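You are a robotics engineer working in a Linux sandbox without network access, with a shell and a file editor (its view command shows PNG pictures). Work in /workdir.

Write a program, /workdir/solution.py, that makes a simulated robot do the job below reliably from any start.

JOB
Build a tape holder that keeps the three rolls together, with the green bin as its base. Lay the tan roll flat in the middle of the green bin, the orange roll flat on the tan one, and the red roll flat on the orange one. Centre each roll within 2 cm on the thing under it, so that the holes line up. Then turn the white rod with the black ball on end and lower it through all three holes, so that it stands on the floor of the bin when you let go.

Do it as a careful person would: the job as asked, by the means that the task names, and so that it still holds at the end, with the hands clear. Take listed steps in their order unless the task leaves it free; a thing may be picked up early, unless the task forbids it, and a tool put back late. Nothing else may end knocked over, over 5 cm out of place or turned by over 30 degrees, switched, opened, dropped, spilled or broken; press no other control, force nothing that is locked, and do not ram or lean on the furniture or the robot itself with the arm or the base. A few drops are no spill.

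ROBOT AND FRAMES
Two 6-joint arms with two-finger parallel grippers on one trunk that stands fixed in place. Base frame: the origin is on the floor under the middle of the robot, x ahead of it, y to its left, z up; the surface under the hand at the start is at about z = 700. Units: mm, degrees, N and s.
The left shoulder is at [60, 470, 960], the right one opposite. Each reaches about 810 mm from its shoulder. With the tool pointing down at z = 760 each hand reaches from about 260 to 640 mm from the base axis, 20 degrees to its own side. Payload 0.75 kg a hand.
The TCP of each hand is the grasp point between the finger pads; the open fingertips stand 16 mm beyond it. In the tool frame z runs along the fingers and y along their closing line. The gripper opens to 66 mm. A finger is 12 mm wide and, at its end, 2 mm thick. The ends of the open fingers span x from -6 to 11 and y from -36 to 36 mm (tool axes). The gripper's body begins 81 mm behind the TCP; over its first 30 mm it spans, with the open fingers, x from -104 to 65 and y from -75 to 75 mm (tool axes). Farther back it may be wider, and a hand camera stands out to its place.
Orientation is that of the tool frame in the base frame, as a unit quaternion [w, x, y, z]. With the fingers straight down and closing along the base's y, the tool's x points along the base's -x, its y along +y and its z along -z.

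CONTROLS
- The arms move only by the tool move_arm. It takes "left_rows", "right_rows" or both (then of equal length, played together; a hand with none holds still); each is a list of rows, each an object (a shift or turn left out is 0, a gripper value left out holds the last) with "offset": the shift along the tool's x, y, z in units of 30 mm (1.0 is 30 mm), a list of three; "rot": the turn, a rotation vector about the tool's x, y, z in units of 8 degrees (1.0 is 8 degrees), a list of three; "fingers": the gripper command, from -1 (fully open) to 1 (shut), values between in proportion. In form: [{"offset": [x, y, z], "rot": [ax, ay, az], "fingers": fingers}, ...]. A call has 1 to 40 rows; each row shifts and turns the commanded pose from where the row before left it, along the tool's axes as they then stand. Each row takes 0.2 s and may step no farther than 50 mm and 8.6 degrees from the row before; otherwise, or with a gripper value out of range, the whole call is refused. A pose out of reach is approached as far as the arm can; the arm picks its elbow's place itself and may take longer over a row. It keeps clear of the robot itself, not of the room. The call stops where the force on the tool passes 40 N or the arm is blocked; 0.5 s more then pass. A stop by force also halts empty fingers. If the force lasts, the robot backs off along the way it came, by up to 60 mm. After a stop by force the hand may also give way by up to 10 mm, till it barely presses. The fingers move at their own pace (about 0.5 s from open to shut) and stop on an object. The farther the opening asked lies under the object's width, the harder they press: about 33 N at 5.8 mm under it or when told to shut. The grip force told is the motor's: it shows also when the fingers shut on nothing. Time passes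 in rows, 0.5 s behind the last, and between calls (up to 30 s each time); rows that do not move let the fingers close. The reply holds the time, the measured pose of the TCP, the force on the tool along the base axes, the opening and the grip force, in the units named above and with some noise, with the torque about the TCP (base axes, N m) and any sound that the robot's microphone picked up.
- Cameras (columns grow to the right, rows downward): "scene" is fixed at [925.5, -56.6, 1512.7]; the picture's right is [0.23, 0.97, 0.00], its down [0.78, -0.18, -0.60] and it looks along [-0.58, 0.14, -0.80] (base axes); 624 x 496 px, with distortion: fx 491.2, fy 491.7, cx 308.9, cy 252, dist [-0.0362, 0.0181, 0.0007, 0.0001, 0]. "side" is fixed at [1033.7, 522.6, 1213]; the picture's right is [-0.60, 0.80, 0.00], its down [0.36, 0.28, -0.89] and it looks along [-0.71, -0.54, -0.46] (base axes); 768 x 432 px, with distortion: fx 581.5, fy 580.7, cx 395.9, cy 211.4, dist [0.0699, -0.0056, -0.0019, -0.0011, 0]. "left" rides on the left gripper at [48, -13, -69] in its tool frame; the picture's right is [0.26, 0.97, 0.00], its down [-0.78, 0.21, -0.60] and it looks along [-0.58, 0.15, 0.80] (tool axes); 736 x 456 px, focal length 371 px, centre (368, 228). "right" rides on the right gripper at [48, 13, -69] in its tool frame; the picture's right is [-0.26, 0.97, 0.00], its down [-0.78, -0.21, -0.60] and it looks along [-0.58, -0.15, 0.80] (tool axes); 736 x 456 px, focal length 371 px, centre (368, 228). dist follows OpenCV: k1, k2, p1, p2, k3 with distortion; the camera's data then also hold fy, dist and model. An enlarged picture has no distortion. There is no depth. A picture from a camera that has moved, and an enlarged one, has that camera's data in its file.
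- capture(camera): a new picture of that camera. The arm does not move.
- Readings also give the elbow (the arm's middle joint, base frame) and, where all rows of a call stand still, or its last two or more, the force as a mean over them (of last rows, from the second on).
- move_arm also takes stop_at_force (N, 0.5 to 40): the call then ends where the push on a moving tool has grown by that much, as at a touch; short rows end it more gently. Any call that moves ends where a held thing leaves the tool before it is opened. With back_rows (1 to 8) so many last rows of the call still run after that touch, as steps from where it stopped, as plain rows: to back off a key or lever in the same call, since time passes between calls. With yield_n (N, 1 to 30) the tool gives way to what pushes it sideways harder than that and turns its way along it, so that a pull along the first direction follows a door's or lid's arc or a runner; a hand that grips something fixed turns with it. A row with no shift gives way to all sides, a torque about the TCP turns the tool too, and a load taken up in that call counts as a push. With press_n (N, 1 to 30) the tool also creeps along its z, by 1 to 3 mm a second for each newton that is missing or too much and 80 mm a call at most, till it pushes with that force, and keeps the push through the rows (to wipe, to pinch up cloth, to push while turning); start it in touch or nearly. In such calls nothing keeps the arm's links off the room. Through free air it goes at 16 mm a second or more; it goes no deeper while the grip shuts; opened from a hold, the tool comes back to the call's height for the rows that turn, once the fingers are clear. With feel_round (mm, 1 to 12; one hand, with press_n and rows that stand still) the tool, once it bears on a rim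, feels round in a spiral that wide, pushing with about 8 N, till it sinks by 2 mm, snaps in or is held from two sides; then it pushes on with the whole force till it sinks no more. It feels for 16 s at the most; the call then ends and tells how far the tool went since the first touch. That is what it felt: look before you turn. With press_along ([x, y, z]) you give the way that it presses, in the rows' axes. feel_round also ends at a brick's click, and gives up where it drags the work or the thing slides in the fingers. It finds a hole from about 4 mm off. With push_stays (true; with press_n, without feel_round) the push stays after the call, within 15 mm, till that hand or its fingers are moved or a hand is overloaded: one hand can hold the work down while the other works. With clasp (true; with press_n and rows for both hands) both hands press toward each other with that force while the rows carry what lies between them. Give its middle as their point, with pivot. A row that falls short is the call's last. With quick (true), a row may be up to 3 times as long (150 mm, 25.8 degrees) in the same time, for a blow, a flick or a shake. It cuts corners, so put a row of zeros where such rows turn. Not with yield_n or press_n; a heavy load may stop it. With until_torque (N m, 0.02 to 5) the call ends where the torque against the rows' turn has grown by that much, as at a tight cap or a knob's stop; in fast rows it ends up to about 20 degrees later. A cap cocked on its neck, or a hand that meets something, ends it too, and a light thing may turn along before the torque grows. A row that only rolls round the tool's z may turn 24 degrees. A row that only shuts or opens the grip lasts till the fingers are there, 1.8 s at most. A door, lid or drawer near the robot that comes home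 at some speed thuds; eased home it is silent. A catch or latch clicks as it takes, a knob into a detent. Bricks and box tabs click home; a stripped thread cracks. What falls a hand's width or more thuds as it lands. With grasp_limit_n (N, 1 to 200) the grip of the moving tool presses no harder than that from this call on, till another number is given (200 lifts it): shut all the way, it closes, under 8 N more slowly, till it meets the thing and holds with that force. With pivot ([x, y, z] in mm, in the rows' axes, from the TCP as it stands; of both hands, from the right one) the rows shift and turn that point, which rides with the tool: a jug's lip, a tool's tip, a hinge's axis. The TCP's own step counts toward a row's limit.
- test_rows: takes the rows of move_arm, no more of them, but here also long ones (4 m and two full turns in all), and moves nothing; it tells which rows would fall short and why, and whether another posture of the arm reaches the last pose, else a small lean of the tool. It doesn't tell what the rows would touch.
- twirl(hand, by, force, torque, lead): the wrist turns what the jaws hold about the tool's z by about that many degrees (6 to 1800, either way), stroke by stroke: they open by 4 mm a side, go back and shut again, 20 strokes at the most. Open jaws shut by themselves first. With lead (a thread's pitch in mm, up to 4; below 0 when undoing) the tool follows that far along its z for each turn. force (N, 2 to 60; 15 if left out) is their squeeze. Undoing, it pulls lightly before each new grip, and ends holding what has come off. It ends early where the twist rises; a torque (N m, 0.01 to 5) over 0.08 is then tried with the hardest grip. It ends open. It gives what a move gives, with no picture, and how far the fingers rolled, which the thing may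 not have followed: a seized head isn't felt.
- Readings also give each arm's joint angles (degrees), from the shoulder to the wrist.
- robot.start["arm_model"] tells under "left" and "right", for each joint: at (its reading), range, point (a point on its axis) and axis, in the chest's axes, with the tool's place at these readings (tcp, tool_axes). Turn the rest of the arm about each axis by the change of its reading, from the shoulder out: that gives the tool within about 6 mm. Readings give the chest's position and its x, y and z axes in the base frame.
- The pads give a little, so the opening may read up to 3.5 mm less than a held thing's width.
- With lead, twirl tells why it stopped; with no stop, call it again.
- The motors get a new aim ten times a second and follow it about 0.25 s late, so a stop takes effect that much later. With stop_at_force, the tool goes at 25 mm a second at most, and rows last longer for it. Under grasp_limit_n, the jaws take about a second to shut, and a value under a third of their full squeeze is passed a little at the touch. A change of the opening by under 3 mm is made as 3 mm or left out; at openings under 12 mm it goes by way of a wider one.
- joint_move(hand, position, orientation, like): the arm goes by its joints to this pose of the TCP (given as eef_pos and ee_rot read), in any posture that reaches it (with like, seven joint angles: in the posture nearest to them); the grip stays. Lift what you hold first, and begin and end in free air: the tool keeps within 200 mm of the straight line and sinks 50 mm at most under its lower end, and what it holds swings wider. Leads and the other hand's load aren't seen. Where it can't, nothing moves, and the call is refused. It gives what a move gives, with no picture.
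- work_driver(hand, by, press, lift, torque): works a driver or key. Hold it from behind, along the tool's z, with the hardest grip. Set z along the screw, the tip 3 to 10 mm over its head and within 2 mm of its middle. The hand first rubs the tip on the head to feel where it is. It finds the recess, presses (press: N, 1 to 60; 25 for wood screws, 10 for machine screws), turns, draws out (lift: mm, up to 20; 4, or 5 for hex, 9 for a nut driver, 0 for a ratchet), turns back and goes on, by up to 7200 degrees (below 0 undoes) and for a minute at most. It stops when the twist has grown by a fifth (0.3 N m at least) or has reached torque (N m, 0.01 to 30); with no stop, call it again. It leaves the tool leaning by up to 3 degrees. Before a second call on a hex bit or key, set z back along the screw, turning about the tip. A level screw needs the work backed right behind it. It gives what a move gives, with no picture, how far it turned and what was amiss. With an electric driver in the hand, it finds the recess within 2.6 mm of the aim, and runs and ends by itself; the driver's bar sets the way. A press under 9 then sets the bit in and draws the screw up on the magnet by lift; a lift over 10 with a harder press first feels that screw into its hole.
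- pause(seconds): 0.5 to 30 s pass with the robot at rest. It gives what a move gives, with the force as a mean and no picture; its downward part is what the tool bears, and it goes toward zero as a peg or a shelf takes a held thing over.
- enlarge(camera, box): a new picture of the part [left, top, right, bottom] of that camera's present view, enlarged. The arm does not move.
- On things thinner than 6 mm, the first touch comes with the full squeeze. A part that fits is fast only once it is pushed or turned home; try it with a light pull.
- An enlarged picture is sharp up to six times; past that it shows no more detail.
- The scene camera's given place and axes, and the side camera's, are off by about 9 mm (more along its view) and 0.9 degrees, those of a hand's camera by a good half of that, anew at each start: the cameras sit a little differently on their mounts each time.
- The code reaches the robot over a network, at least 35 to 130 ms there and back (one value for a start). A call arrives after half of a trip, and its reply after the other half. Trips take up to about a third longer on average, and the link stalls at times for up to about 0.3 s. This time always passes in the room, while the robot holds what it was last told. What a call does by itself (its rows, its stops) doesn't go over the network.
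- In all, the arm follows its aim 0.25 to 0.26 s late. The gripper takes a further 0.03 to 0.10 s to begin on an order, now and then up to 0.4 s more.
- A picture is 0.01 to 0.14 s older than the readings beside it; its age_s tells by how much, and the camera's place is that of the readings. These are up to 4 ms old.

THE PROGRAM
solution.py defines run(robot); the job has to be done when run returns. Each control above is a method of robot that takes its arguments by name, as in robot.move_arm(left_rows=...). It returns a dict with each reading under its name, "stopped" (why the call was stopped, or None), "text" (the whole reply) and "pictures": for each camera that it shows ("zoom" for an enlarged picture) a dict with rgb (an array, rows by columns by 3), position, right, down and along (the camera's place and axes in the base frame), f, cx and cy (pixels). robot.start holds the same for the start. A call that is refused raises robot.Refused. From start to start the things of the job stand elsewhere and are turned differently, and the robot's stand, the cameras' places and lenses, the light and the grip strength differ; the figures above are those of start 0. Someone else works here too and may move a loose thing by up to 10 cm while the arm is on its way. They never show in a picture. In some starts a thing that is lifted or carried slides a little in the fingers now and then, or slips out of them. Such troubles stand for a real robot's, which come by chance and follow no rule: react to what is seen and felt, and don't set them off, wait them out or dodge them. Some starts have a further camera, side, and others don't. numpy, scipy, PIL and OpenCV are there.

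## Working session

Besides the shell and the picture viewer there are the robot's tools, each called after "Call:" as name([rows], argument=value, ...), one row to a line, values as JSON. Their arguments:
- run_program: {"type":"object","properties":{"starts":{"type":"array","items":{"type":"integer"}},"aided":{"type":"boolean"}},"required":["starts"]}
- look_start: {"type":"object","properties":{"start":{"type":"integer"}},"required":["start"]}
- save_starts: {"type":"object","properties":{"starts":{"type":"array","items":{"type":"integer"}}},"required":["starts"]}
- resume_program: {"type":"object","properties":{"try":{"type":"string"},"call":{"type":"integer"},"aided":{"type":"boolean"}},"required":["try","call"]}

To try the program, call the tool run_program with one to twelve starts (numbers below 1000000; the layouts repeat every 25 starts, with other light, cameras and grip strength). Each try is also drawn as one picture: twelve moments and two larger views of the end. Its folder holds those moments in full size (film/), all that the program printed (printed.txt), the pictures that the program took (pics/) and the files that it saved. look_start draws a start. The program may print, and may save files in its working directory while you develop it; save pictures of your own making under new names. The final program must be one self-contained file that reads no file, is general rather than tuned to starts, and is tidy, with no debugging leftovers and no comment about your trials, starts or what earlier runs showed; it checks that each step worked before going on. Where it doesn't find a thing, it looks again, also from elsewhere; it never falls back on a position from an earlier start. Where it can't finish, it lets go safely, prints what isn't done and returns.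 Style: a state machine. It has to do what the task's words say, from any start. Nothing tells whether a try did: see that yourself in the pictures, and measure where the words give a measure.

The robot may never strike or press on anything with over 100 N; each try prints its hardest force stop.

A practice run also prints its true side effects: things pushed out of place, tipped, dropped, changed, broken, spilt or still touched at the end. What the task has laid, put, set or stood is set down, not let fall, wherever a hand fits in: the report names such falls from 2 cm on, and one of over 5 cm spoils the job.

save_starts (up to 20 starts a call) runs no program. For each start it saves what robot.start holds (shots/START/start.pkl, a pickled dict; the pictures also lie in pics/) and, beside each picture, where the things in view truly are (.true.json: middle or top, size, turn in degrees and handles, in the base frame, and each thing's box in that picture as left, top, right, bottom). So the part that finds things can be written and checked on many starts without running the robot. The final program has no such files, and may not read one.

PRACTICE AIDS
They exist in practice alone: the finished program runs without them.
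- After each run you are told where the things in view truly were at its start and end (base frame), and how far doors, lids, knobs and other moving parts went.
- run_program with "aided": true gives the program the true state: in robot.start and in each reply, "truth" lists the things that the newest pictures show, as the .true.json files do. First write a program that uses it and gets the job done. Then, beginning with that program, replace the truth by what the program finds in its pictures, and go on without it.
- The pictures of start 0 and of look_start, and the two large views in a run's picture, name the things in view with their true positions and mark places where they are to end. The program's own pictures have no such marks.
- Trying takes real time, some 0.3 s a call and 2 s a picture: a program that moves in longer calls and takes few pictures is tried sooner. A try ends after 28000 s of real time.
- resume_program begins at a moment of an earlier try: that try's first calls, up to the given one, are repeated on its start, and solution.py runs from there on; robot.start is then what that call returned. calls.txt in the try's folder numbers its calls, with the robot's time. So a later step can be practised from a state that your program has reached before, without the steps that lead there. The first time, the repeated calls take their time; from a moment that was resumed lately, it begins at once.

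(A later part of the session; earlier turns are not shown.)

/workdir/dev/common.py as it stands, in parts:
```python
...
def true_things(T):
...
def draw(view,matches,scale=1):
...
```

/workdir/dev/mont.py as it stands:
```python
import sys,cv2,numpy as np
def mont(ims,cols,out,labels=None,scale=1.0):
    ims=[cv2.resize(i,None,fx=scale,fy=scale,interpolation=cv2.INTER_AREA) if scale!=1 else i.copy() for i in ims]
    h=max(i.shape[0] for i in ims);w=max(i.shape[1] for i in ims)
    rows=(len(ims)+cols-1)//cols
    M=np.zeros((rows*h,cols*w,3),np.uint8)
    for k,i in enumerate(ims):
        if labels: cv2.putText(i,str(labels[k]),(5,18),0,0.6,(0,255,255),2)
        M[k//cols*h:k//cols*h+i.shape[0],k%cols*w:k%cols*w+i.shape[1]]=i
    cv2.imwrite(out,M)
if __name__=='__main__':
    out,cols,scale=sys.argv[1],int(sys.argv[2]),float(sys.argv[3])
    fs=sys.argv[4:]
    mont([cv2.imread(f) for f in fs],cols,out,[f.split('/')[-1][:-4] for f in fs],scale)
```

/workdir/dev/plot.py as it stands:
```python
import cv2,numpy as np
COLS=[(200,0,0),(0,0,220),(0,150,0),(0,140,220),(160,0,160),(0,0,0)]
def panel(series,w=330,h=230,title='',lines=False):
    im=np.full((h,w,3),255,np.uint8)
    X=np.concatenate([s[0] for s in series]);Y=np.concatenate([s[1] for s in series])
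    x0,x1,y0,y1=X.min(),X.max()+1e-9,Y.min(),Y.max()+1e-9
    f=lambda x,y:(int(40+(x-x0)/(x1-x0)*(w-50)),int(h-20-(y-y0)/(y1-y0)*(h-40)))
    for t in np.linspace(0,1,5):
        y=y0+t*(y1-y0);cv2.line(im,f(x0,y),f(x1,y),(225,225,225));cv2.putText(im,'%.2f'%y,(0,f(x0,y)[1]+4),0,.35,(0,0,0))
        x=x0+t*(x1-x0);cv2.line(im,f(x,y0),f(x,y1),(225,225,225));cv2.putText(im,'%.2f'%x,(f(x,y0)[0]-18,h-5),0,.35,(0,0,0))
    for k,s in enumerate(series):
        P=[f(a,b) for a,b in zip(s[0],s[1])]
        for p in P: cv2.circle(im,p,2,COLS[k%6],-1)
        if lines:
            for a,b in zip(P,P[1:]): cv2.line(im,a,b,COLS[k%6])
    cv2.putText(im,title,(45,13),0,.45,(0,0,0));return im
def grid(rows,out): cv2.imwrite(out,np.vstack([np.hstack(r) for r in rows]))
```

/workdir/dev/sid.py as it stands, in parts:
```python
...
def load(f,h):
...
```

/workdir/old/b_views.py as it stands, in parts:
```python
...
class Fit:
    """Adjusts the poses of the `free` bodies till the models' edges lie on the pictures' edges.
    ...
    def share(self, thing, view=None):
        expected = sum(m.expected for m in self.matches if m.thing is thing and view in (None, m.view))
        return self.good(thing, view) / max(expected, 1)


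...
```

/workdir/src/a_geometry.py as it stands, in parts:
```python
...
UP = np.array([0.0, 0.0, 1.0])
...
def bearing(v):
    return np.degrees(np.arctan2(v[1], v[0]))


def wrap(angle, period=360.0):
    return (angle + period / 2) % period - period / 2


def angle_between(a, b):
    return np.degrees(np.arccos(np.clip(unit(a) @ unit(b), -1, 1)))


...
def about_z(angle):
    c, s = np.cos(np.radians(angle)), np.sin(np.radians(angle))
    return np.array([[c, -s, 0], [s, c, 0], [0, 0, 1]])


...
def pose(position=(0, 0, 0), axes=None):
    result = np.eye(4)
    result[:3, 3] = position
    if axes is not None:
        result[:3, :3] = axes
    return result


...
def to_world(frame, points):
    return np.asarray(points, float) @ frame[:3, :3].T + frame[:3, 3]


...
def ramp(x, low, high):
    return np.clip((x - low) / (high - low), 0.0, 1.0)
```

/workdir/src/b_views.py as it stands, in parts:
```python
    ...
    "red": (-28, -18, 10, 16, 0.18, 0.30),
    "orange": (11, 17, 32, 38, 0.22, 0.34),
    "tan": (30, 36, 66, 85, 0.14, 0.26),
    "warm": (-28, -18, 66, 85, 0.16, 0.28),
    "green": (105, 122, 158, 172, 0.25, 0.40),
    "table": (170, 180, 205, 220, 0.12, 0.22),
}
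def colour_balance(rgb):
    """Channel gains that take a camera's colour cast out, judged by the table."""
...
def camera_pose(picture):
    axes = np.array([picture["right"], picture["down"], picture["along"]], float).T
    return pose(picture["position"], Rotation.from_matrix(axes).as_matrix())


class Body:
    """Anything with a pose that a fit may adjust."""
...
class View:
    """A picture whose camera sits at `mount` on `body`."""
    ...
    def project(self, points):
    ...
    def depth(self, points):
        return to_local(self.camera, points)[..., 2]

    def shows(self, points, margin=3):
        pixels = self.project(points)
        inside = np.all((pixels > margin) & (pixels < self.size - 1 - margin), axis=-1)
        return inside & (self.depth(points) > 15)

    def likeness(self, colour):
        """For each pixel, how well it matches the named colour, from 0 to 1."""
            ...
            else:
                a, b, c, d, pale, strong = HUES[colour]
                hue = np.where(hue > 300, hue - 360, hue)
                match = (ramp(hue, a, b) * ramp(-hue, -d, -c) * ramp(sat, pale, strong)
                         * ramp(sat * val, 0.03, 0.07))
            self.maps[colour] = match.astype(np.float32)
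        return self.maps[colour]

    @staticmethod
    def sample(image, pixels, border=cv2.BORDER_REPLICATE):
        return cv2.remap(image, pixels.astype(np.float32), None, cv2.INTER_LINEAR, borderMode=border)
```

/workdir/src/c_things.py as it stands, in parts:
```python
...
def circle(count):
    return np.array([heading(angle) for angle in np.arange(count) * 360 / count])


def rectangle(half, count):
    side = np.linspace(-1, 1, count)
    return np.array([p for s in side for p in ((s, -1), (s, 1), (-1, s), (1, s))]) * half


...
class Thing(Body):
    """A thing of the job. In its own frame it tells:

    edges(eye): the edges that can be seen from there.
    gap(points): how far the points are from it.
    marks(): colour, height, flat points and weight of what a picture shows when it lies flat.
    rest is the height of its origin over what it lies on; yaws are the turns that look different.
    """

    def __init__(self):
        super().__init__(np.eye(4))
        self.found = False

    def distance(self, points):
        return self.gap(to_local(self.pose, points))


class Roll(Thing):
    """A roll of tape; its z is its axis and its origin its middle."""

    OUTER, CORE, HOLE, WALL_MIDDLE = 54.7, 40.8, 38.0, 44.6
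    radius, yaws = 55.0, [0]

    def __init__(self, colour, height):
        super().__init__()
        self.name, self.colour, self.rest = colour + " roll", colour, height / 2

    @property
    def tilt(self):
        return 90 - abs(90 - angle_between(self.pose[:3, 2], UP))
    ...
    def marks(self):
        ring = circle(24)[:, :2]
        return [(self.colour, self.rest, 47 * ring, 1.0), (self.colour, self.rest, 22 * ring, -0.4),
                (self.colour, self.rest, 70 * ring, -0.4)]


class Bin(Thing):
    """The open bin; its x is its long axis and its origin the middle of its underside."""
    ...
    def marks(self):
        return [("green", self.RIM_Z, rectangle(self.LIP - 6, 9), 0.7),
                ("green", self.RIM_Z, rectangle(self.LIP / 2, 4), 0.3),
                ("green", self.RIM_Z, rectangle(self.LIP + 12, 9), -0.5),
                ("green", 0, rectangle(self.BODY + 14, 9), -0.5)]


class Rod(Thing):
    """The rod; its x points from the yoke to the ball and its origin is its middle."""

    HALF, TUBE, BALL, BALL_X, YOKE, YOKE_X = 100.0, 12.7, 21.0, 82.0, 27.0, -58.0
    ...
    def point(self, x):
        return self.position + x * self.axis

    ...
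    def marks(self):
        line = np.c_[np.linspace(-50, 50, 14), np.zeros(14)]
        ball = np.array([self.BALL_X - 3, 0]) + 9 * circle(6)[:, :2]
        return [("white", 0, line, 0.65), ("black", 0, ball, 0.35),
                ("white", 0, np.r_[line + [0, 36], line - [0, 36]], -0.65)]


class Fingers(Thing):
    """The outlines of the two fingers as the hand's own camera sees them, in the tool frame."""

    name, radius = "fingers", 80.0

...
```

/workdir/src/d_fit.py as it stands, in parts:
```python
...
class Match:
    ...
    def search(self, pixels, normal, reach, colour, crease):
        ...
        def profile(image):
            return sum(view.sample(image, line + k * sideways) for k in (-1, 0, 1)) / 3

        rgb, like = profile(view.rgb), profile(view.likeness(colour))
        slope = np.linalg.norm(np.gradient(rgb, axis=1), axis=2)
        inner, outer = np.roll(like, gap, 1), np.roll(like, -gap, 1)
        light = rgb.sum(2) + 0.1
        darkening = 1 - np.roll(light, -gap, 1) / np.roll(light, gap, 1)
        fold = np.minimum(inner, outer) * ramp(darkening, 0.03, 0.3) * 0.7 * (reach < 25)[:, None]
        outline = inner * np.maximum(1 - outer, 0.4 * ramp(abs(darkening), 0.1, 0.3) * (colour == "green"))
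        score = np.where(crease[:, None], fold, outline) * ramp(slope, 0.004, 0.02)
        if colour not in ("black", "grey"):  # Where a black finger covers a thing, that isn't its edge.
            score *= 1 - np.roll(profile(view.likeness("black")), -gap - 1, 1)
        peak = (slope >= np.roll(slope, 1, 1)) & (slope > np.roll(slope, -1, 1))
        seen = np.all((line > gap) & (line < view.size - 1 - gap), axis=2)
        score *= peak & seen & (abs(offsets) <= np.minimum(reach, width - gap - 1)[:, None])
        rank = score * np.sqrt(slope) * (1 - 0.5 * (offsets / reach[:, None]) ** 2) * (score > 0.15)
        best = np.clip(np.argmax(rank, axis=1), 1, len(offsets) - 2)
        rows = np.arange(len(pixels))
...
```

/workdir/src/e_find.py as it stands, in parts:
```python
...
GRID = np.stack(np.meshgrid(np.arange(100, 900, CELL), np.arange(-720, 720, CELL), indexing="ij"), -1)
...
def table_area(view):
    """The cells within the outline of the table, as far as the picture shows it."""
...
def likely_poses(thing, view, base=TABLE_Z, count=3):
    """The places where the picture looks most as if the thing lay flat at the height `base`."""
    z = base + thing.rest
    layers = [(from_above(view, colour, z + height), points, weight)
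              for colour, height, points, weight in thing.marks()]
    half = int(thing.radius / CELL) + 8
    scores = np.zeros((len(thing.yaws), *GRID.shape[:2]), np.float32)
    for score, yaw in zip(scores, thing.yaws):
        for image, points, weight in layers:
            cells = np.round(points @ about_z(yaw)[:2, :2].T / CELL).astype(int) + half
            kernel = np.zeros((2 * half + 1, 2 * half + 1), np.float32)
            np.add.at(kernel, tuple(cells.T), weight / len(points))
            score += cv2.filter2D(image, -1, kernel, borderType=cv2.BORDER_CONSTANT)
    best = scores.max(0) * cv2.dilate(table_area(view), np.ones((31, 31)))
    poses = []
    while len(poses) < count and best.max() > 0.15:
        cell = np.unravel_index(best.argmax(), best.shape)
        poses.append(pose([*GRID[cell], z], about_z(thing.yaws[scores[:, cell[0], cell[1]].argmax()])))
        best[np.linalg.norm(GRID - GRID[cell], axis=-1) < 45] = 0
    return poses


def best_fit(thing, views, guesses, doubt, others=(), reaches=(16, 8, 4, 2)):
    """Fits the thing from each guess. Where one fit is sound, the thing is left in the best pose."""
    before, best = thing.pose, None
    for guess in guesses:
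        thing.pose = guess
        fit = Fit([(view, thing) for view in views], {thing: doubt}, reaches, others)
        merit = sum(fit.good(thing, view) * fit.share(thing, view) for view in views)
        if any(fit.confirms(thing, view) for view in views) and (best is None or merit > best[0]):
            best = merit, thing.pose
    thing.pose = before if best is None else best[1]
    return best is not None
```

```bash
cd /workdir; python3 - <<'EOF'
s=open('src/b_views.py').read()
s=s.replace('''    "orange": (11, 17, 32, 38, 0.22, 0.34),
    "tan": (30, 36, 66, 85, 0.14, 0.26),
''','''    "orange": (11, 17, 33, 39, 0.22, 0.34),
    "tan": (32, 38, 66, 85, 0.14, 0.26),
''')
s=s.replace('''    @staticmethod
    def sample(''','''    def amount(self, colour, points):
        """How much of the colour the picture shows at those of the points that it takes in."""
        pixels = self.project(points)[self.shows(points)]
        return self.sample(self.likeness(colour), pixels[None]).mean() if len(pixels) else 0.0

    @staticmethod
    def sample(''')
open('src/b_views.py','w').write(s)
s=open('src/c_things.py').read()
s=s.replace('''        return [(self.colour, self.rest, 47 * ring, 1.0), (self.colour, self.rest, 22 * ring, -0.4),
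                (self.colour, self.rest, 70 * ring, -0.4)]
''','''        return [(self.colour, self.rest, 47 * ring, 0.6), (self.colour, 0, 52 * ring, 0.4),
                ("warm", self.rest, 22 * ring, -0.4), ("warm", self.rest, 70 * ring, -0.4)]

    def coloured_right(self, view):
        out = circle(36)
        points = to_world(self.pose, np.r_[self.OUTER * out - UP * self.rest / 2, 50 * out])
        amounts = {colour: view.amount(colour, points) for colour in ("tan", "orange", "red")}
        return amounts[self.colour] >= max(0.12, *amounts.values())
''')
s=s.replace('''                ("green", 0, rectangle(self.BODY + 14, 9), -0.5)]
''','''                ("green", 0, rectangle(self.BODY + 14, 9), -0.5)]

    def coloured_right(self, view):
        rim = rectangle(self.LIP - 5, 9)
        return view.amount("green", to_world(self.pose, np.c_[rim, np.full(len(rim), self.RIM_Z)])) > 0.3
''')
s=s.replace('''np.r_[line + [0, 36], line - [0, 36]], -0.65)]
''','''np.r_[line + [0, 36], line - [0, 36]], -0.65)]

    def coloured_right(self, view):
        tube = self.point(np.linspace(-50, 55, 14)[:, None])
        ball = to_world(self.pose, 15 * np.roll(circle(12), 1, axis=1) + [self.BALL_X - 4, 0, 0])
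        return view.amount("white", tube) > 0.25 and view.amount("black", ball) > 0.4
''')
s=s.replace('''    rest is the height''','''    coloured_right(view): whether the picture shows its colours where it is thought to be.
    rest is the height''')
open('src/c_things.py','w').write(s)
s=open('src/e_find.py').read()
i=s.index('    best = scores.max(0)');j=s.index('def best_fit')
s=s[:i]+'''    area = table_area(view)
    scores *= cv2.erode(area, np.ones((19, 19))) if isinstance(thing, Bin) else cv2.dilate(area, np.ones((25, 25)))
    yaws, poses, least = np.array(thing.yaws), [], max(0.15, 0.5 * scores.max())
    while len(poses) < count and scores.max() > least:
        k, *cell = np.unravel_index(scores.argmax(), scores.shape)
        place = GRID[tuple(cell)]
        poses.append(pose([*place, z], about_z(yaws[k])))
        for alike in np.flatnonzero(abs(wrap(yaws - yaws[k], yaws[1] + yaws[-1] if k else 360)) < 25):
            scores[alike][np.linalg.norm(GRID - place, axis=-1) < 25] = 0
    return poses


'''+s[j:]
s=s.replace("wrap(yaws - yaws[k], yaws[1] + yaws[-1] if k else 360)","wrap(yaws - yaws[k], thing.yaws.stop)").replace("count=3","count=5")
open('src/e_find.py','w').write(s)
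s=open('src/c_things.py').read()
s=s.replace("radius, yaws = 55.0, [0]","radius, yaws = 55.0, range(1)")
open('src/c_things.py','w').write(s)
EOF
cat > dev/t8.py <<'EOF'
import sys;sys.path.insert(0,'/workdir/dev')
from common import *
for n in range(33):
    S=pickle.load(open(f'shots/{n}/start.pkl','rb'));TT=[]
    for f in glob.glob(f'shots/{n}/pics/*.true.json'): TT+=json.load(open(f))['things']
    T=true_things(TT)
    for c in('scene','side'):
        p=S['pictures'][c];v=View(p,Body(camera_pose(p)),colour_balance(p['rgb']));line=f'{n:2d} {c:5s}';t0=time.time();ms=[]
        for k,th in dict(bin=Bin(),tan=Roll('tan',48),orange=Roll('orange',50),red=Roll('red',48),rod=Rod()).items():
            line+=f' |{k}';R=[]
            for i,g in enumerate(likely_poses(th,v)):
                th.pose=g;F=Fit([(v,th)],{th:[30,30,10,.5,.5,20]},[16,8,4,2])
                ok=k in T and np.linalg.norm(v.project(th.position)-v.project(T[k].position))*v.depth(th.position)/v.focal[0]<50
                if ok and k=='rod': ok=angle_between(th.axis,T[k].axis)<10
                if ok and k=='bin': ok=abs(wrap(bearing(th.pose[:3,0])-T[k].t['yaw'],180))<8
                if th.coloured_right(v): R.append((F.share(th),ok,i,th.pose,F))
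            R.sort(key=lambda r:-r[0])
            if R:
                th.pose=R[0][3];ms+=R[0][4].matches
                line+=f" {'' if R[0][1] else 'WRONG'}{R[0][0]:.2f}#{R[0][2]}"
                w=[r for r in R if not r[1]]
                line+=f' ({w[0][0]:.2f})' if w else '       '
            else: line+=' NONE'+('' if k in T else '(hidden)')
        print(line,'%.1fs'%(time.time()-t0))
        cv2.imwrite(f'/tmp/d_{n}_{c}.png',draw(v,ms,1))
EOF
python3 dev/t8.py
```

```text
 0 scene |bin 0.81#0 (0.36) |tan 0.61#0        |orange 0.63#0        |red 0.85#0        |rod 0.98#0 (0.80) 1.3s
 0 side  |bin 0.81#0 (0.23) |tan 0.79#0        |orange 0.81#0        |red 0.92#0        |rod 0.92#0        1.3s
 1 scene |bin 0.81#3 (0.37) |tan 0.82#0        |orange 0.55#0        |red 0.63#0        |rod 0.99#0        1.3s
 1 side  |bin WRONG0.01#3 (0.01) |tan 0.81#0        |orange 0.75#0        |red 0.92#0        |rod 0.96#1 (0.57) 1.3s
 2 scene |bin 0.68#0 (0.28) |tan 0.79#0        |orange 0.62#0        |red 0.74#0        |rod 0.98#0        1.3s
 2 side  |bin 0.21#1 (0.07) |tan 0.72#0        |orange 0.73#0        |red 0.77#0        |rod 0.43#1        1.4s
 3 scene |bin 0.68#2 (0.35) |tan 0.62#0        |orange 0.62#1        |red 0.62#0        |rod 1.00#0 (0.30) 1.3s
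 3 side  |bin WRONG0.19#4 (0.19) |tan 0.88#0        |orange 0.78#0        |red 0.94#0        |rod 0.95#3 (0.36) 1.3s
 4 scene |bin 0.64#0 (0.37) |tan 0.68#0        |orange 0.68#0        |red 0.90#0        |rod 1.00#1        1.3s
 4 side  |bin WRONG0.10#1 (0.10) |tan 0.65#0        |orange 0.73#0        |red 0.94#0        |rod 0.91#1        1.3s
 5 scene |bin 0.77#0 (0.44) |tan 0.65#0        |orange 0.77#0        |red 0.89#0        |rod 0.94#0        1.3s
 5 side  |bin WRONG0.04#3 (0.04) |tan 0.62#0        |orange 0.71#0        |red 0.93#0        |rod NONE 1.3s
 6 scene |bin 0.75#2 (0.41) |tan 0.68#0        |orange 0.75#0        |red 0.83#0        |rod 1.00#0        1.3s
 6 side  |bin WRONG0.04#1 (0.04) |tan 0.87#0        |orange 0.78#0        |red 0.96#0        |rod 0.87#0 (0.38) 1.3s
 7 scene |bin WRONG0.03#3 (0.03) |tan 0.70#0        |orange 0.80#0        |red 0.79#0        |rod 1.00#3 (0.38) 1.3s
 7 side  |bin 0.63#4 (0.09) |tan 0.54#0        |orange 0.89#0        |red 0.94#0        |rod 0.93#0 (0.59) 1.3s
 8 scene |bin 0.86#2 (0.31) |tan 0.73#0        |orange 0.79#0        |red 0.93#0        |rod 1.00#0        1.3s
 8 side  |bin WRONG0.09#2 (0.09) |tan 0.76#1        |orange 0.80#0        |red 0.92#0        |rod 0.94#2 (0.81) 1.4s
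 9 scene |bin 0.67#0 (0.31) |tan 0.72#0        |orange 0.84#0        |red 0.95#0        |rod 0.93#0 (0.28) 1.3s
 9 side  |bin 0.52#3 (0.38) |tan 0.76#0        |orange 0.82#0        |red 0.91#0        |rod 0.83#0 (0.28) 1.4s
10 scene |bin 0.82#1 (0.26) |tan 0.77#0        |orange 0.76#0        |red 0.85#0        |rod 0.82#0 (0.28) 1.3s
10 side  |bin 0.67#2 (0.28) |tan 0.73#0        |orange 0.75#0        |red 0.93#0        |rod 0.66#0 (0.45) 1.4s
11 scene |bin 0.72#0 (0.29) |tan 0.59#0        |orange 0.91#0        |red 0.95#0        |rod 0.96#0        1.3s
11 side  |bin WRONG0.21#0 (0.21) |tan 0.81#0        |orange 0.77#0        |red 0.91#0        |rod 0.75#0        1.4s
12 scene |bin 0.72#1 (0.42) |tan 0.66#0        |orange 0.62#0        |red 0.88#0        |rod 0.99#0 (0.80) 1.3s
12 side  |bin WRONG0.04#0 (0.04) |tan 0.87#0        |orange 0.85#0        |red 0.88#0        |rod 0.72#3 (0.37) 1.3s
13 scene |bin 0.76#0 (0.39) |tan 0.70#0        |orange 0.72#0        |red 0.75#0        |rod 0.99#0 (0.73) 1.4s
13 side  |bin 0.73#3 (0.13) |tan 0.75#1        |orange 0.84#0        |red 0.93#0        |rod 0.86#2        1.3s
14 scene |bin 0.67#3 (0.22) |tan 0.85#0        |orange 0.75#0        |red 0.88#0        |rod 1.00#0        1.3s
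14 side  |bin WRONG0.05#4 (0.05) |tan 0.76#0        |orange 0.61#0        |red 0.91#0        |rod 0.78#0        1.4s
15 scene |bin 0.75#0 (0.42) |tan 0.67#0        |orange 0.63#0        |red 0.82#0        |rod 0.99#0        1.3s
15 side  |bin 0.94#1 (0.22) |tan 0.84#0        |orange 0.74#0        |red 0.96#0        |rod 0.73#0 (0.28) 1.3s
16 scene |bin 0.71#0 (0.42) |tan 0.78#0        |orange 0.63#0        |red 0.83#0        |rod 1.00#0        1.3s
16 side  |bin 0.69#0 (0.34) |tan 0.79#0        |orange 0.88#0        |red 0.79#0        |rod 0.59#0        1.4s
17 scene |bin 0.67#0 (0.28) |tan 0.61#0        |orange 0.72#0        |red 0.80#0        |rod 1.00#0        1.3s
17 side  |bin WRONG0.02#0 (0.02) |tan 0.81#0        |orange 0.66#0        |red 0.75#0        |rod 0.62#0        1.3s
18 scene |bin 0.73#2 (0.28) |tan 0.74#0        |orange 0.69#0        |red 0.88#0        |rod 1.00#0        1.3s
18 side  |bin WRONG0.26#3 (0.26) |tan 0.78#0        |orange 0.95#0        |red 0.92#0        |rod 0.92#0 (0.34) 1.3s
19 scene |bin 0.60#0 (0.37) |tan 0.59#0        |orange 0.56#0        |red 0.82#0        |rod 1.00#0        1.3s
19 side  |bin 0.56#0 (0.27) |tan 0.62#2        |orange 0.92#0        |red 0.96#0        |rod 0.58#1 (0.52) 1.4s
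20 scene |bin WRONG0.44#0 (0.44) |tan 0.81#0        |orange 0.83#0        |red 0.96#0        |rod 0.52#0        1.3s
20 side  |bin 0.70#1 (0.25) |tan 0.80#0        |orange 0.81#0        |red 0.96#0        |rod 0.96#0 (0.26) 1.3s
21 scene |bin 0.78#1 (0.22) |tan 0.71#0        |orange 0.76#0        |red 0.97#0        |rod 1.00#0 (0.36) 1.3s
21 side  |bin WRONG0.11#1 (0.11) |tan 0.66#1        |orange 0.66#0        |red 0.83#0        |rod 0.86#0 (0.17) 1.3s
22 scene |bin 0.82#0 (0.49) |tan 0.72#0        |orange 0.78#0        |red 0.92#0        |rod 0.95#0 (0.34) 1.3s
22 side  |bin 0.73#0 (0.12) |tan 0.90#1        |orange 0.83#0        |red 0.79#0        |rod 0.40#0 (0.36) 1.4s
23 scene |bin 0.78#1 (0.15) |tan 0.69#0        |orange 0.54#0        |red 0.84#0        |rod 1.00#0        1.3s
23 side  |bin WRONG0.29#2 (0.29) |tan 0.63#0        |orange 0.65#0        |red 0.89#0        |rod 0.92#0 (0.59) 1.4s
24 scene |bin 0.56#0 (0.40) |tan 0.57#0        |orange 0.71#0        |red 0.85#0        |rod 0.98#0 (0.41) 1.3s
24 side  |bin WRONG0.13#1 (0.13) |tan 0.59#0        |orange WRONG0.20#4 (0.20) |red 0.90#0        |rod 0.90#0 (0.31) 1.4s
25 scene |bin 0.76#2 (0.44) |tan 0.86#1        |orange 0.81#0        |red 0.92#0        |rod 0.97#2        1.4s
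25 side  |bin WRONG0.22#4 (0.22) |tan WRONG0.14#4 (0.14) |orange 0.74#0        |red 0.97#0        |rod WRONG0.22#2 (0.22) 1.4s
26 scene |bin 0.39#1 (0.34) |tan 0.66#0        |orange 0.57#0        |red 0.73#0        |rod 0.96#0        1.3s
26 side  |bin 0.74#1 (0.29) |tan 0.83#0        |orange 0.71#0        |red 0.91#0        |rod 0.49#0 (0.24) 1.4s
27 scene |bin 0.62#0 (0.20) |tan 0.67#0        |orange 0.62#0        |red 0.78#1        |rod 0.99#0 (0.84) 1.4s
27 side  |bin 0.80#2 (0.17) |tan 0.60#0        |orange 0.80#0        |red 0.91#0        |rod 0.62#2 (0.40) 1.3s
28 scene |bin 0.65#0 (0.43) |tan 0.58#0        |orange 0.11#0        |red 0.93#0        |rod 0.95#0 (0.31) 1.4s
28 side  |bin 0.35#0 (0.28) |tan 0.82#1        |orange NONE |red 0.81#0        |rod 0.80#0 (0.50) 1.3s
29 scene |bin 0.81#3 (0.20) |tan 0.63#0        |orange 0.80#0        |red 0.91#0        |rod 0.49#0        1.3s
29 side  |bin WRONG0.11#1 (0.11) |tan 0.67#0        |orange 0.75#0        |red 0.92#0        |rod 0.89#1        1.3s
30 scene |bin 0.53#0 (0.30) |tan 0.55#1 (0.08) |orange 0.54#0        |red 0.67#0        |rod 0.99#0 (0.26) 1.4s
30 side  |bin 0.91#0 (0.25) |tan 0.79#0        |orange 0.86#0        |red 0.84#0        |rod 0.40#0        1.3s
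31 scene |bin 0.83#2 (0.41) |tan 0.66#0        |orange 0.84#0        |red 0.86#0        |rod 0.94#0 (0.37) 1.3s
31 side  |bin WRONG0.24#0 (0.24) |tan 0.54#0        |orange 0.74#0        |red 0.87#0        |rod 0.82#3 (0.27) 1.3s
32 scene |bin 0.81#1 (0.03) |tan 0.87#0        |orange 0.69#0        |red 0.87#0        |rod 0.93#1        1.3s
32 side  |bin WRONG0.14#4 (0.14) |tan 0.74#0        |orange 0.84#0        |red 0.82#0        |rod 0.80#0        1.3s
```

```bash
cd /workdir; cat > dev/t10.py <<'EOF'
import sys;sys.path.insert(0,'/workdir/dev')
from common import *
from plot import *
ims=[]
for n in range(0,33,2):
    S=pickle.load(open(f'shots/{n}/start.pkl','rb'));TT=[]
    for f in glob.glob(f'shots/{n}/pics/*.true.json'): TT+=json.load(open(f))['things']
    T=true_things(TT)
    for c in('scene','side'):
        p=S['pictures'][c];b=Body(camera_pose(p));v=View(p,b,colour_balance(p['rgb']))
        hsv=cv2.cvtColor(v.rgb,cv2.COLOR_RGB2HSV)
        bx=[t for t in json.load(open(f'shots/{n}/pics/000_{c}.true.json'))['things'] if t['name']=='parts bin']
        if not bx: continue
        l,t,r,bo=bx[0]['box'];w,h=r-l,bo-t
        m=np.zeros(hsv.shape[:2],np.uint8);m[t+h//4:bo-h//4,l+w//4:r-w//4]=1
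        o=np.zeros_like(m);o[max(0,t-h):bo+h,max(0,l-w):r+w]=1;o[t:bo,l:r]=0
        g=v.likeness('green')>.5
        A=hsv[(m>0)&g];B=hsv[(o>0)&g]
        f=lambda X:np.percentile(X,[10,50,90],axis=0).T.ravel() if len(X)>20 else None
        print(n,c.ljust(5),f(A),'|',f(B))
EOF
python3 dev/t10.py
```

```text
0 scene [144.98 145.48 146.08   0.54   0.57   0.61   0.33   0.52   0.6 ] | [155.13 156.14 157.03   0.52   0.56   0.61   0.38   0.43   0.46]
0 side  [140.41 143.74 145.     0.58   0.68   0.85   0.25   0.39   0.6 ] | [155.66 157.   159.75   0.4    0.51   0.6    0.41   0.46   0.51]
2 scene [144.53 145.45 146.25   0.55   0.58   0.74   0.31   0.51   0.58] | [154.72 156.1  162.46   0.41   0.54   0.64   0.33   0.37   0.51]
2 side  [139.69 142.97 144.83   0.62   0.75   0.85   0.24   0.29   0.43] | [154.58 158.07 159.75   0.39   0.53   0.61   0.44   0.5    0.54]
4 scene [144.82 148.12 149.67   0.5    0.53   0.66   0.36   0.58   0.67] | [155.15 157.09 160.4    0.46   0.52   0.57   0.44   0.49   0.57]
4 side  [140.05 143.73 145.39   0.61   0.7    0.81   0.26   0.38   0.57] | [155.54 156.39 158.22   0.42   0.55   0.64   0.44   0.51   0.53]
6 scene [143.87 145.81 148.88   0.58   0.61   0.8    0.33   0.51   0.67] | [155.83 157.14 158.19   0.59   0.64   0.68   0.48   0.53   0.55]
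6 side  [143.37 144.53 149.45   0.64   0.71   0.78   0.39   0.51   0.73] | [150.77 152.87 155.68   0.56   0.63   0.66   0.51   0.56   0.59]
8 scene [144.66 146.06 147.16   0.6    0.63   0.78   0.36   0.55   0.66] | [153.48 154.79 161.19   0.49   0.55   0.61   0.43   0.47   0.52]
8 side  [137.52 140.34 144.37   0.61   0.7    0.8    0.28   0.38   0.57] | [155.51 157.95 161.45   0.45   0.55   0.61   0.49   0.53   0.56]
10 scene [142.37 144.48 145.81   0.61   0.65   0.84   0.21   0.45   0.56] | [153.05 154.82 156.26   0.51   0.61   0.68   0.42   0.45   0.48]
10 side  [141.78 144.76 148.55   0.58   0.72   0.83   0.25   0.37   0.64] | [141.31 153.53 155.26   0.38   0.53   0.57   0.47   0.53   0.58]
12 scene [143.09 145.6  147.21   0.55   0.6    0.8    0.27   0.45   0.57] | [157.05 158.52 161.16   0.47   0.57   0.65   0.43   0.47   0.51]
12 side  [143.79 145.67 150.96   0.63   0.69   0.82   0.32   0.41   0.64] | [153.64 155.49 158.13   0.56   0.61   0.66   0.5    0.55   0.58]
14 scene [144.54 145.8  146.64   0.55   0.59   0.76   0.37   0.58   0.66] | [155.42 156.61 158.54   0.53   0.61   0.67   0.43   0.49   0.54]
14 side  [140.02 144.12 146.13   0.61   0.74   0.86   0.29   0.32   0.5 ] | [156.43 157.24 158.46   0.47   0.58   0.63   0.47   0.5    0.53]
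16 scene [141.5  145.66 146.52   0.52   0.57   0.87   0.25   0.51   0.63] | [156.26 157.02 159.02   0.52   0.63   0.68   0.46   0.49   0.51]
16 side  [140.15 144.09 146.21   0.58   0.68   0.88   0.2    0.3    0.48] | [154.45 155.62 157.93   0.35   0.45   0.57   0.32   0.4    0.5 ]
18 scene [142.94 145.72 150.6    0.62   0.71   0.81   0.3    0.43   0.64] | [154.1  155.2  156.72   0.52   0.57   0.61   0.54   0.57   0.59]
18 side  [141.91 144.99 150.73   0.62   0.74   0.82   0.31   0.4    0.61] | [153.99 158.36 163.33   0.4    0.49   0.64   0.51   0.56   0.62]
20 scene [140.77 143.86 149.04   0.6    0.64   0.87   0.22   0.34   0.6 ] | [153.49 154.77 156.13   0.53   0.62   0.68   0.47   0.53   0.56]
20 side  [140.84 143.11 148.75   0.57   0.69   0.87   0.23   0.38   0.61] | [152.38 154.45 158.69   0.44   0.57   0.68   0.4    0.47   0.56]
22 scene [140.8  144.17 145.62   0.6    0.63   0.79   0.37   0.61   0.83] | [153.59 154.86 156.03   0.5    0.59   0.65   0.62   0.67   0.7 ]
22 side  [140.48 147.33 150.97   0.53   0.72   0.83   0.24   0.32   0.56] | [151.97 153.64 155.57   0.38   0.57   0.64   0.45   0.48   0.55]
24 scene [141.03 145.12 146.84   0.56   0.62   0.81   0.28   0.44   0.59] | [154.63 155.8  157.26   0.51   0.61   0.67   0.45   0.48   0.51]
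24 side  [141.31 143.05 145.19   0.57   0.71   0.8    0.25   0.31   0.47] | [143.01 148.81 150.99   0.36   0.45   0.55   0.41   0.46   0.55]
26 scene [142.02 144.24 145.18   0.58   0.62   0.84   0.25   0.47   0.6 ] | [153.27 154.15 157.32   0.45   0.58   0.65   0.43   0.47   0.54]
26 side  [139.88 143.54 151.69   0.59   0.76   0.88   0.18   0.23   0.41] | [151.05 154.1  159.31   0.38   0.54   0.66   0.35   0.4    0.46]
28 scene [144.4  145.06 146.2    0.61   0.64   0.81   0.34   0.53   0.61] | [149.76 153.8  159.67   0.47   0.56   0.63   0.42   0.5    0.55]
28 side  [137.38 140.14 141.6    0.62   0.72   0.75   0.32   0.35   0.5 ] | [156.83 157.82 160.49   0.39   0.5    0.62   0.44   0.48   0.52]
30 scene [142.43 145.42 146.85   0.54   0.57   0.74   0.35   0.58   0.66] | [153.33 154.33 155.96   0.49   0.62   0.67   0.47   0.54   0.56]
30 side  [138.92 143.19 150.01   0.61   0.73   0.86   0.23   0.34   0.58] | [152.4  154.92 158.65   0.39   0.49   0.59   0.42   0.45   0.48]
32 scene [139.62 144.91 147.05   0.55   0.62   0.78   0.23   0.45   0.54] | [158.52 163.52 164.86   0.41   0.45   0.56   0.47   0.53   0.56]
32 side  [136.92 141.96 150.25   0.61   0.73   0.84   0.24   0.33   0.49] | [152.92 158.14 162.06   0.38   0.48   0.59   0.47   0.54   0.6 ]
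```

```bash
cd /workdir; python3 - <<'EOF'
s=open('src/b_views.py').read()
s=s.replace('''    "table": (170''','''    "bin": (115, 128, 148, 154, 0.30, 0.45),
    "table": (170''')
open('src/b_views.py','w').write(s)
s=open('src/c_things.py').read()
s=s.replace('("green", self.RIM_Z, rect','("bin", self.RIM_Z, rect').replace('("green", 0, rect','("bin", 0, rect')
s=s.replace('''                ("bin", self.RIM_Z, rectangle(self.LIP / 2, 4), 0.3),
''','''                ("bin", 0, rectangle(self.BODY - 6, 9), 0.4),
''').replace("rectangle(self.LIP - 6, 9), 0.7)","rectangle(self.LIP - 6, 9), 0.6)")
open('src/c_things.py','w').write(s)
s=open('src/d_fit.py').read()
s=s.replace('''        outline = inner * np.maximum(1 - outer, 0.4 * ramp(abs(darkening), 0.1, 0.3) * (colour == "green"))
''','''        if colour == "green":  # The floor behind the bin is green too, but of a bluer kind.
            outer = np.roll(profile(view.likeness("bin")), -gap, 1) * (1 - 0.4 * ramp(abs(darkening), 0.1, 0.3))
        outline = inner * (1 - outer)
''')
open('src/d_fit.py','w').write(s)
EOF
python3 dev/t8.py | cut -c1-35 | paste - - 
```

```text
 0 scene |bin 0.86#0 (0.41) |tan 0.	 0 side  |bin 0.91#0 (0.46) |tan 0.
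 1 scene |bin 0.82#1 (0.30) |tan 0.	 1 side  |bin 0.68#0 (0.31) |tan 0.
 2 scene |bin 0.71#0 (0.35) |tan 0.	 2 side  |bin WRONG0.36#2 (0.36) |t
 3 scene |bin 0.78#0 (0.23) |tan 0.	 3 side  |bin 0.86#0 (0.36) |tan 0.
 4 scene |bin 0.66#0 (0.29) |tan 0.	 4 side  |bin 0.81#0 (0.37) |tan 0.
 5 scene |bin 0.77#0 (0.38) |tan 0.	 5 side  |bin 0.91#0 (0.40) |tan 0.
 6 scene |bin 0.80#0 (0.46) |tan 0.	 6 side  |bin 0.94#0 (0.36) |tan 0.
 7 scene |bin 0.93#0 (0.45) |tan 0.	 7 side  |bin 0.76#0 (0.31) |tan 0.
 8 scene |bin 0.86#0 (0.39) |tan 0.	 8 side  |bin 0.26#0 (0.24) |tan 0.
 9 scene |bin 0.77#0 (0.41) |tan 0.	 9 side  |bin 0.55#0 (0.40) |tan 0.
10 scene |bin 0.83#0 (0.47) |tan 0.	10 side  |bin 0.70#0 (0.31) |tan 0.
11 scene |bin 0.79#0 (0.40) |tan 0.	11 side  |bin 0.87#0 (0.47) |tan 0.
12 scene |bin 0.83#0 (0.46) |tan 0.	12 side  |bin 0.30#1 (0.19) |tan 0.
13 scene |bin 0.83#0 (0.41) |tan 0.	13 side  |bin 0.84#3        |tan 0.
14 scene |bin 0.71#0 (0.39) |tan 0.	14 side  |bin 0.79#2 (0.40) |tan 0.
15 scene |bin 0.75#0 (0.33) |tan 0.	15 side  |bin 0.94#0 (0.36) |tan 0.
16 scene |bin 0.71#0 (0.35) |tan 0.	16 side  |bin 0.70#0 (0.33) |tan 0.
17 scene |bin 0.71#0 (0.37) |tan 0.	17 side  |bin 0.88#1 (0.26) |tan 0.
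18 scene |bin 0.88#0 (0.45) |tan 0.	18 side  |bin 0.85#0 (0.38) |tan 0.
19 scene |bin 0.66#0 (0.25) |tan 0.	19 side  |bin 0.63#3 (0.28) |tan 0.
20 scene |bin 0.93#0 (0.47) |tan 0.	20 side  |bin 0.77#0 (0.38) |tan 0.
21 scene |bin 0.84#1 (0.28) |tan 0.	21 side  |bin 0.89#1 (0.41) |tan 0.
22 scene |bin 0.82#0 (0.35) |tan 0.	22 side  |bin 0.75#4 (0.27) |tan 0.
23 scene |bin 0.86#0 (0.51) |tan 0.	23 side  |bin 0.85#0 (0.42) |tan 0.
24 scene |bin 0.61#0 (0.23) |tan 0.	24 side  |bin WRONG0.10#4 (0.10) |t
25 scene |bin 0.78#0 (0.34) |tan 0.	25 side  |bin WRONG0.22#2 (0.22) |t
26 scene |bin 0.71#0 (0.31) |tan 0.	26 side  |bin 0.77#0 (0.30) |tan 0.
27 scene |bin 0.68#0 (0.34) |tan 0.	27 side  |bin 0.82#1 (0.41) |tan 0.
28 scene |bin 0.70#1 (0.28) |tan 0.	28 side  |bin 0.33#3 (0.23) |tan 0.
29 scene |bin 0.82#0 (0.51) |tan 0.	29 side  |bin 0.75#0 (0.40) |tan 0.
30 scene |bin 0.54#0 (0.29) |tan 0.	30 side  |bin 0.91#2 (0.40) |tan 0.
31 scene |bin 0.96#0 (0.41) |tan 0.	31 side  |bin 0.78#2 (0.30) |tan 0.
32 scene |bin 0.81#0 (0.42) |tan 0.	32 side  |bin 0.90#0 (0.31) |tan 0.
```

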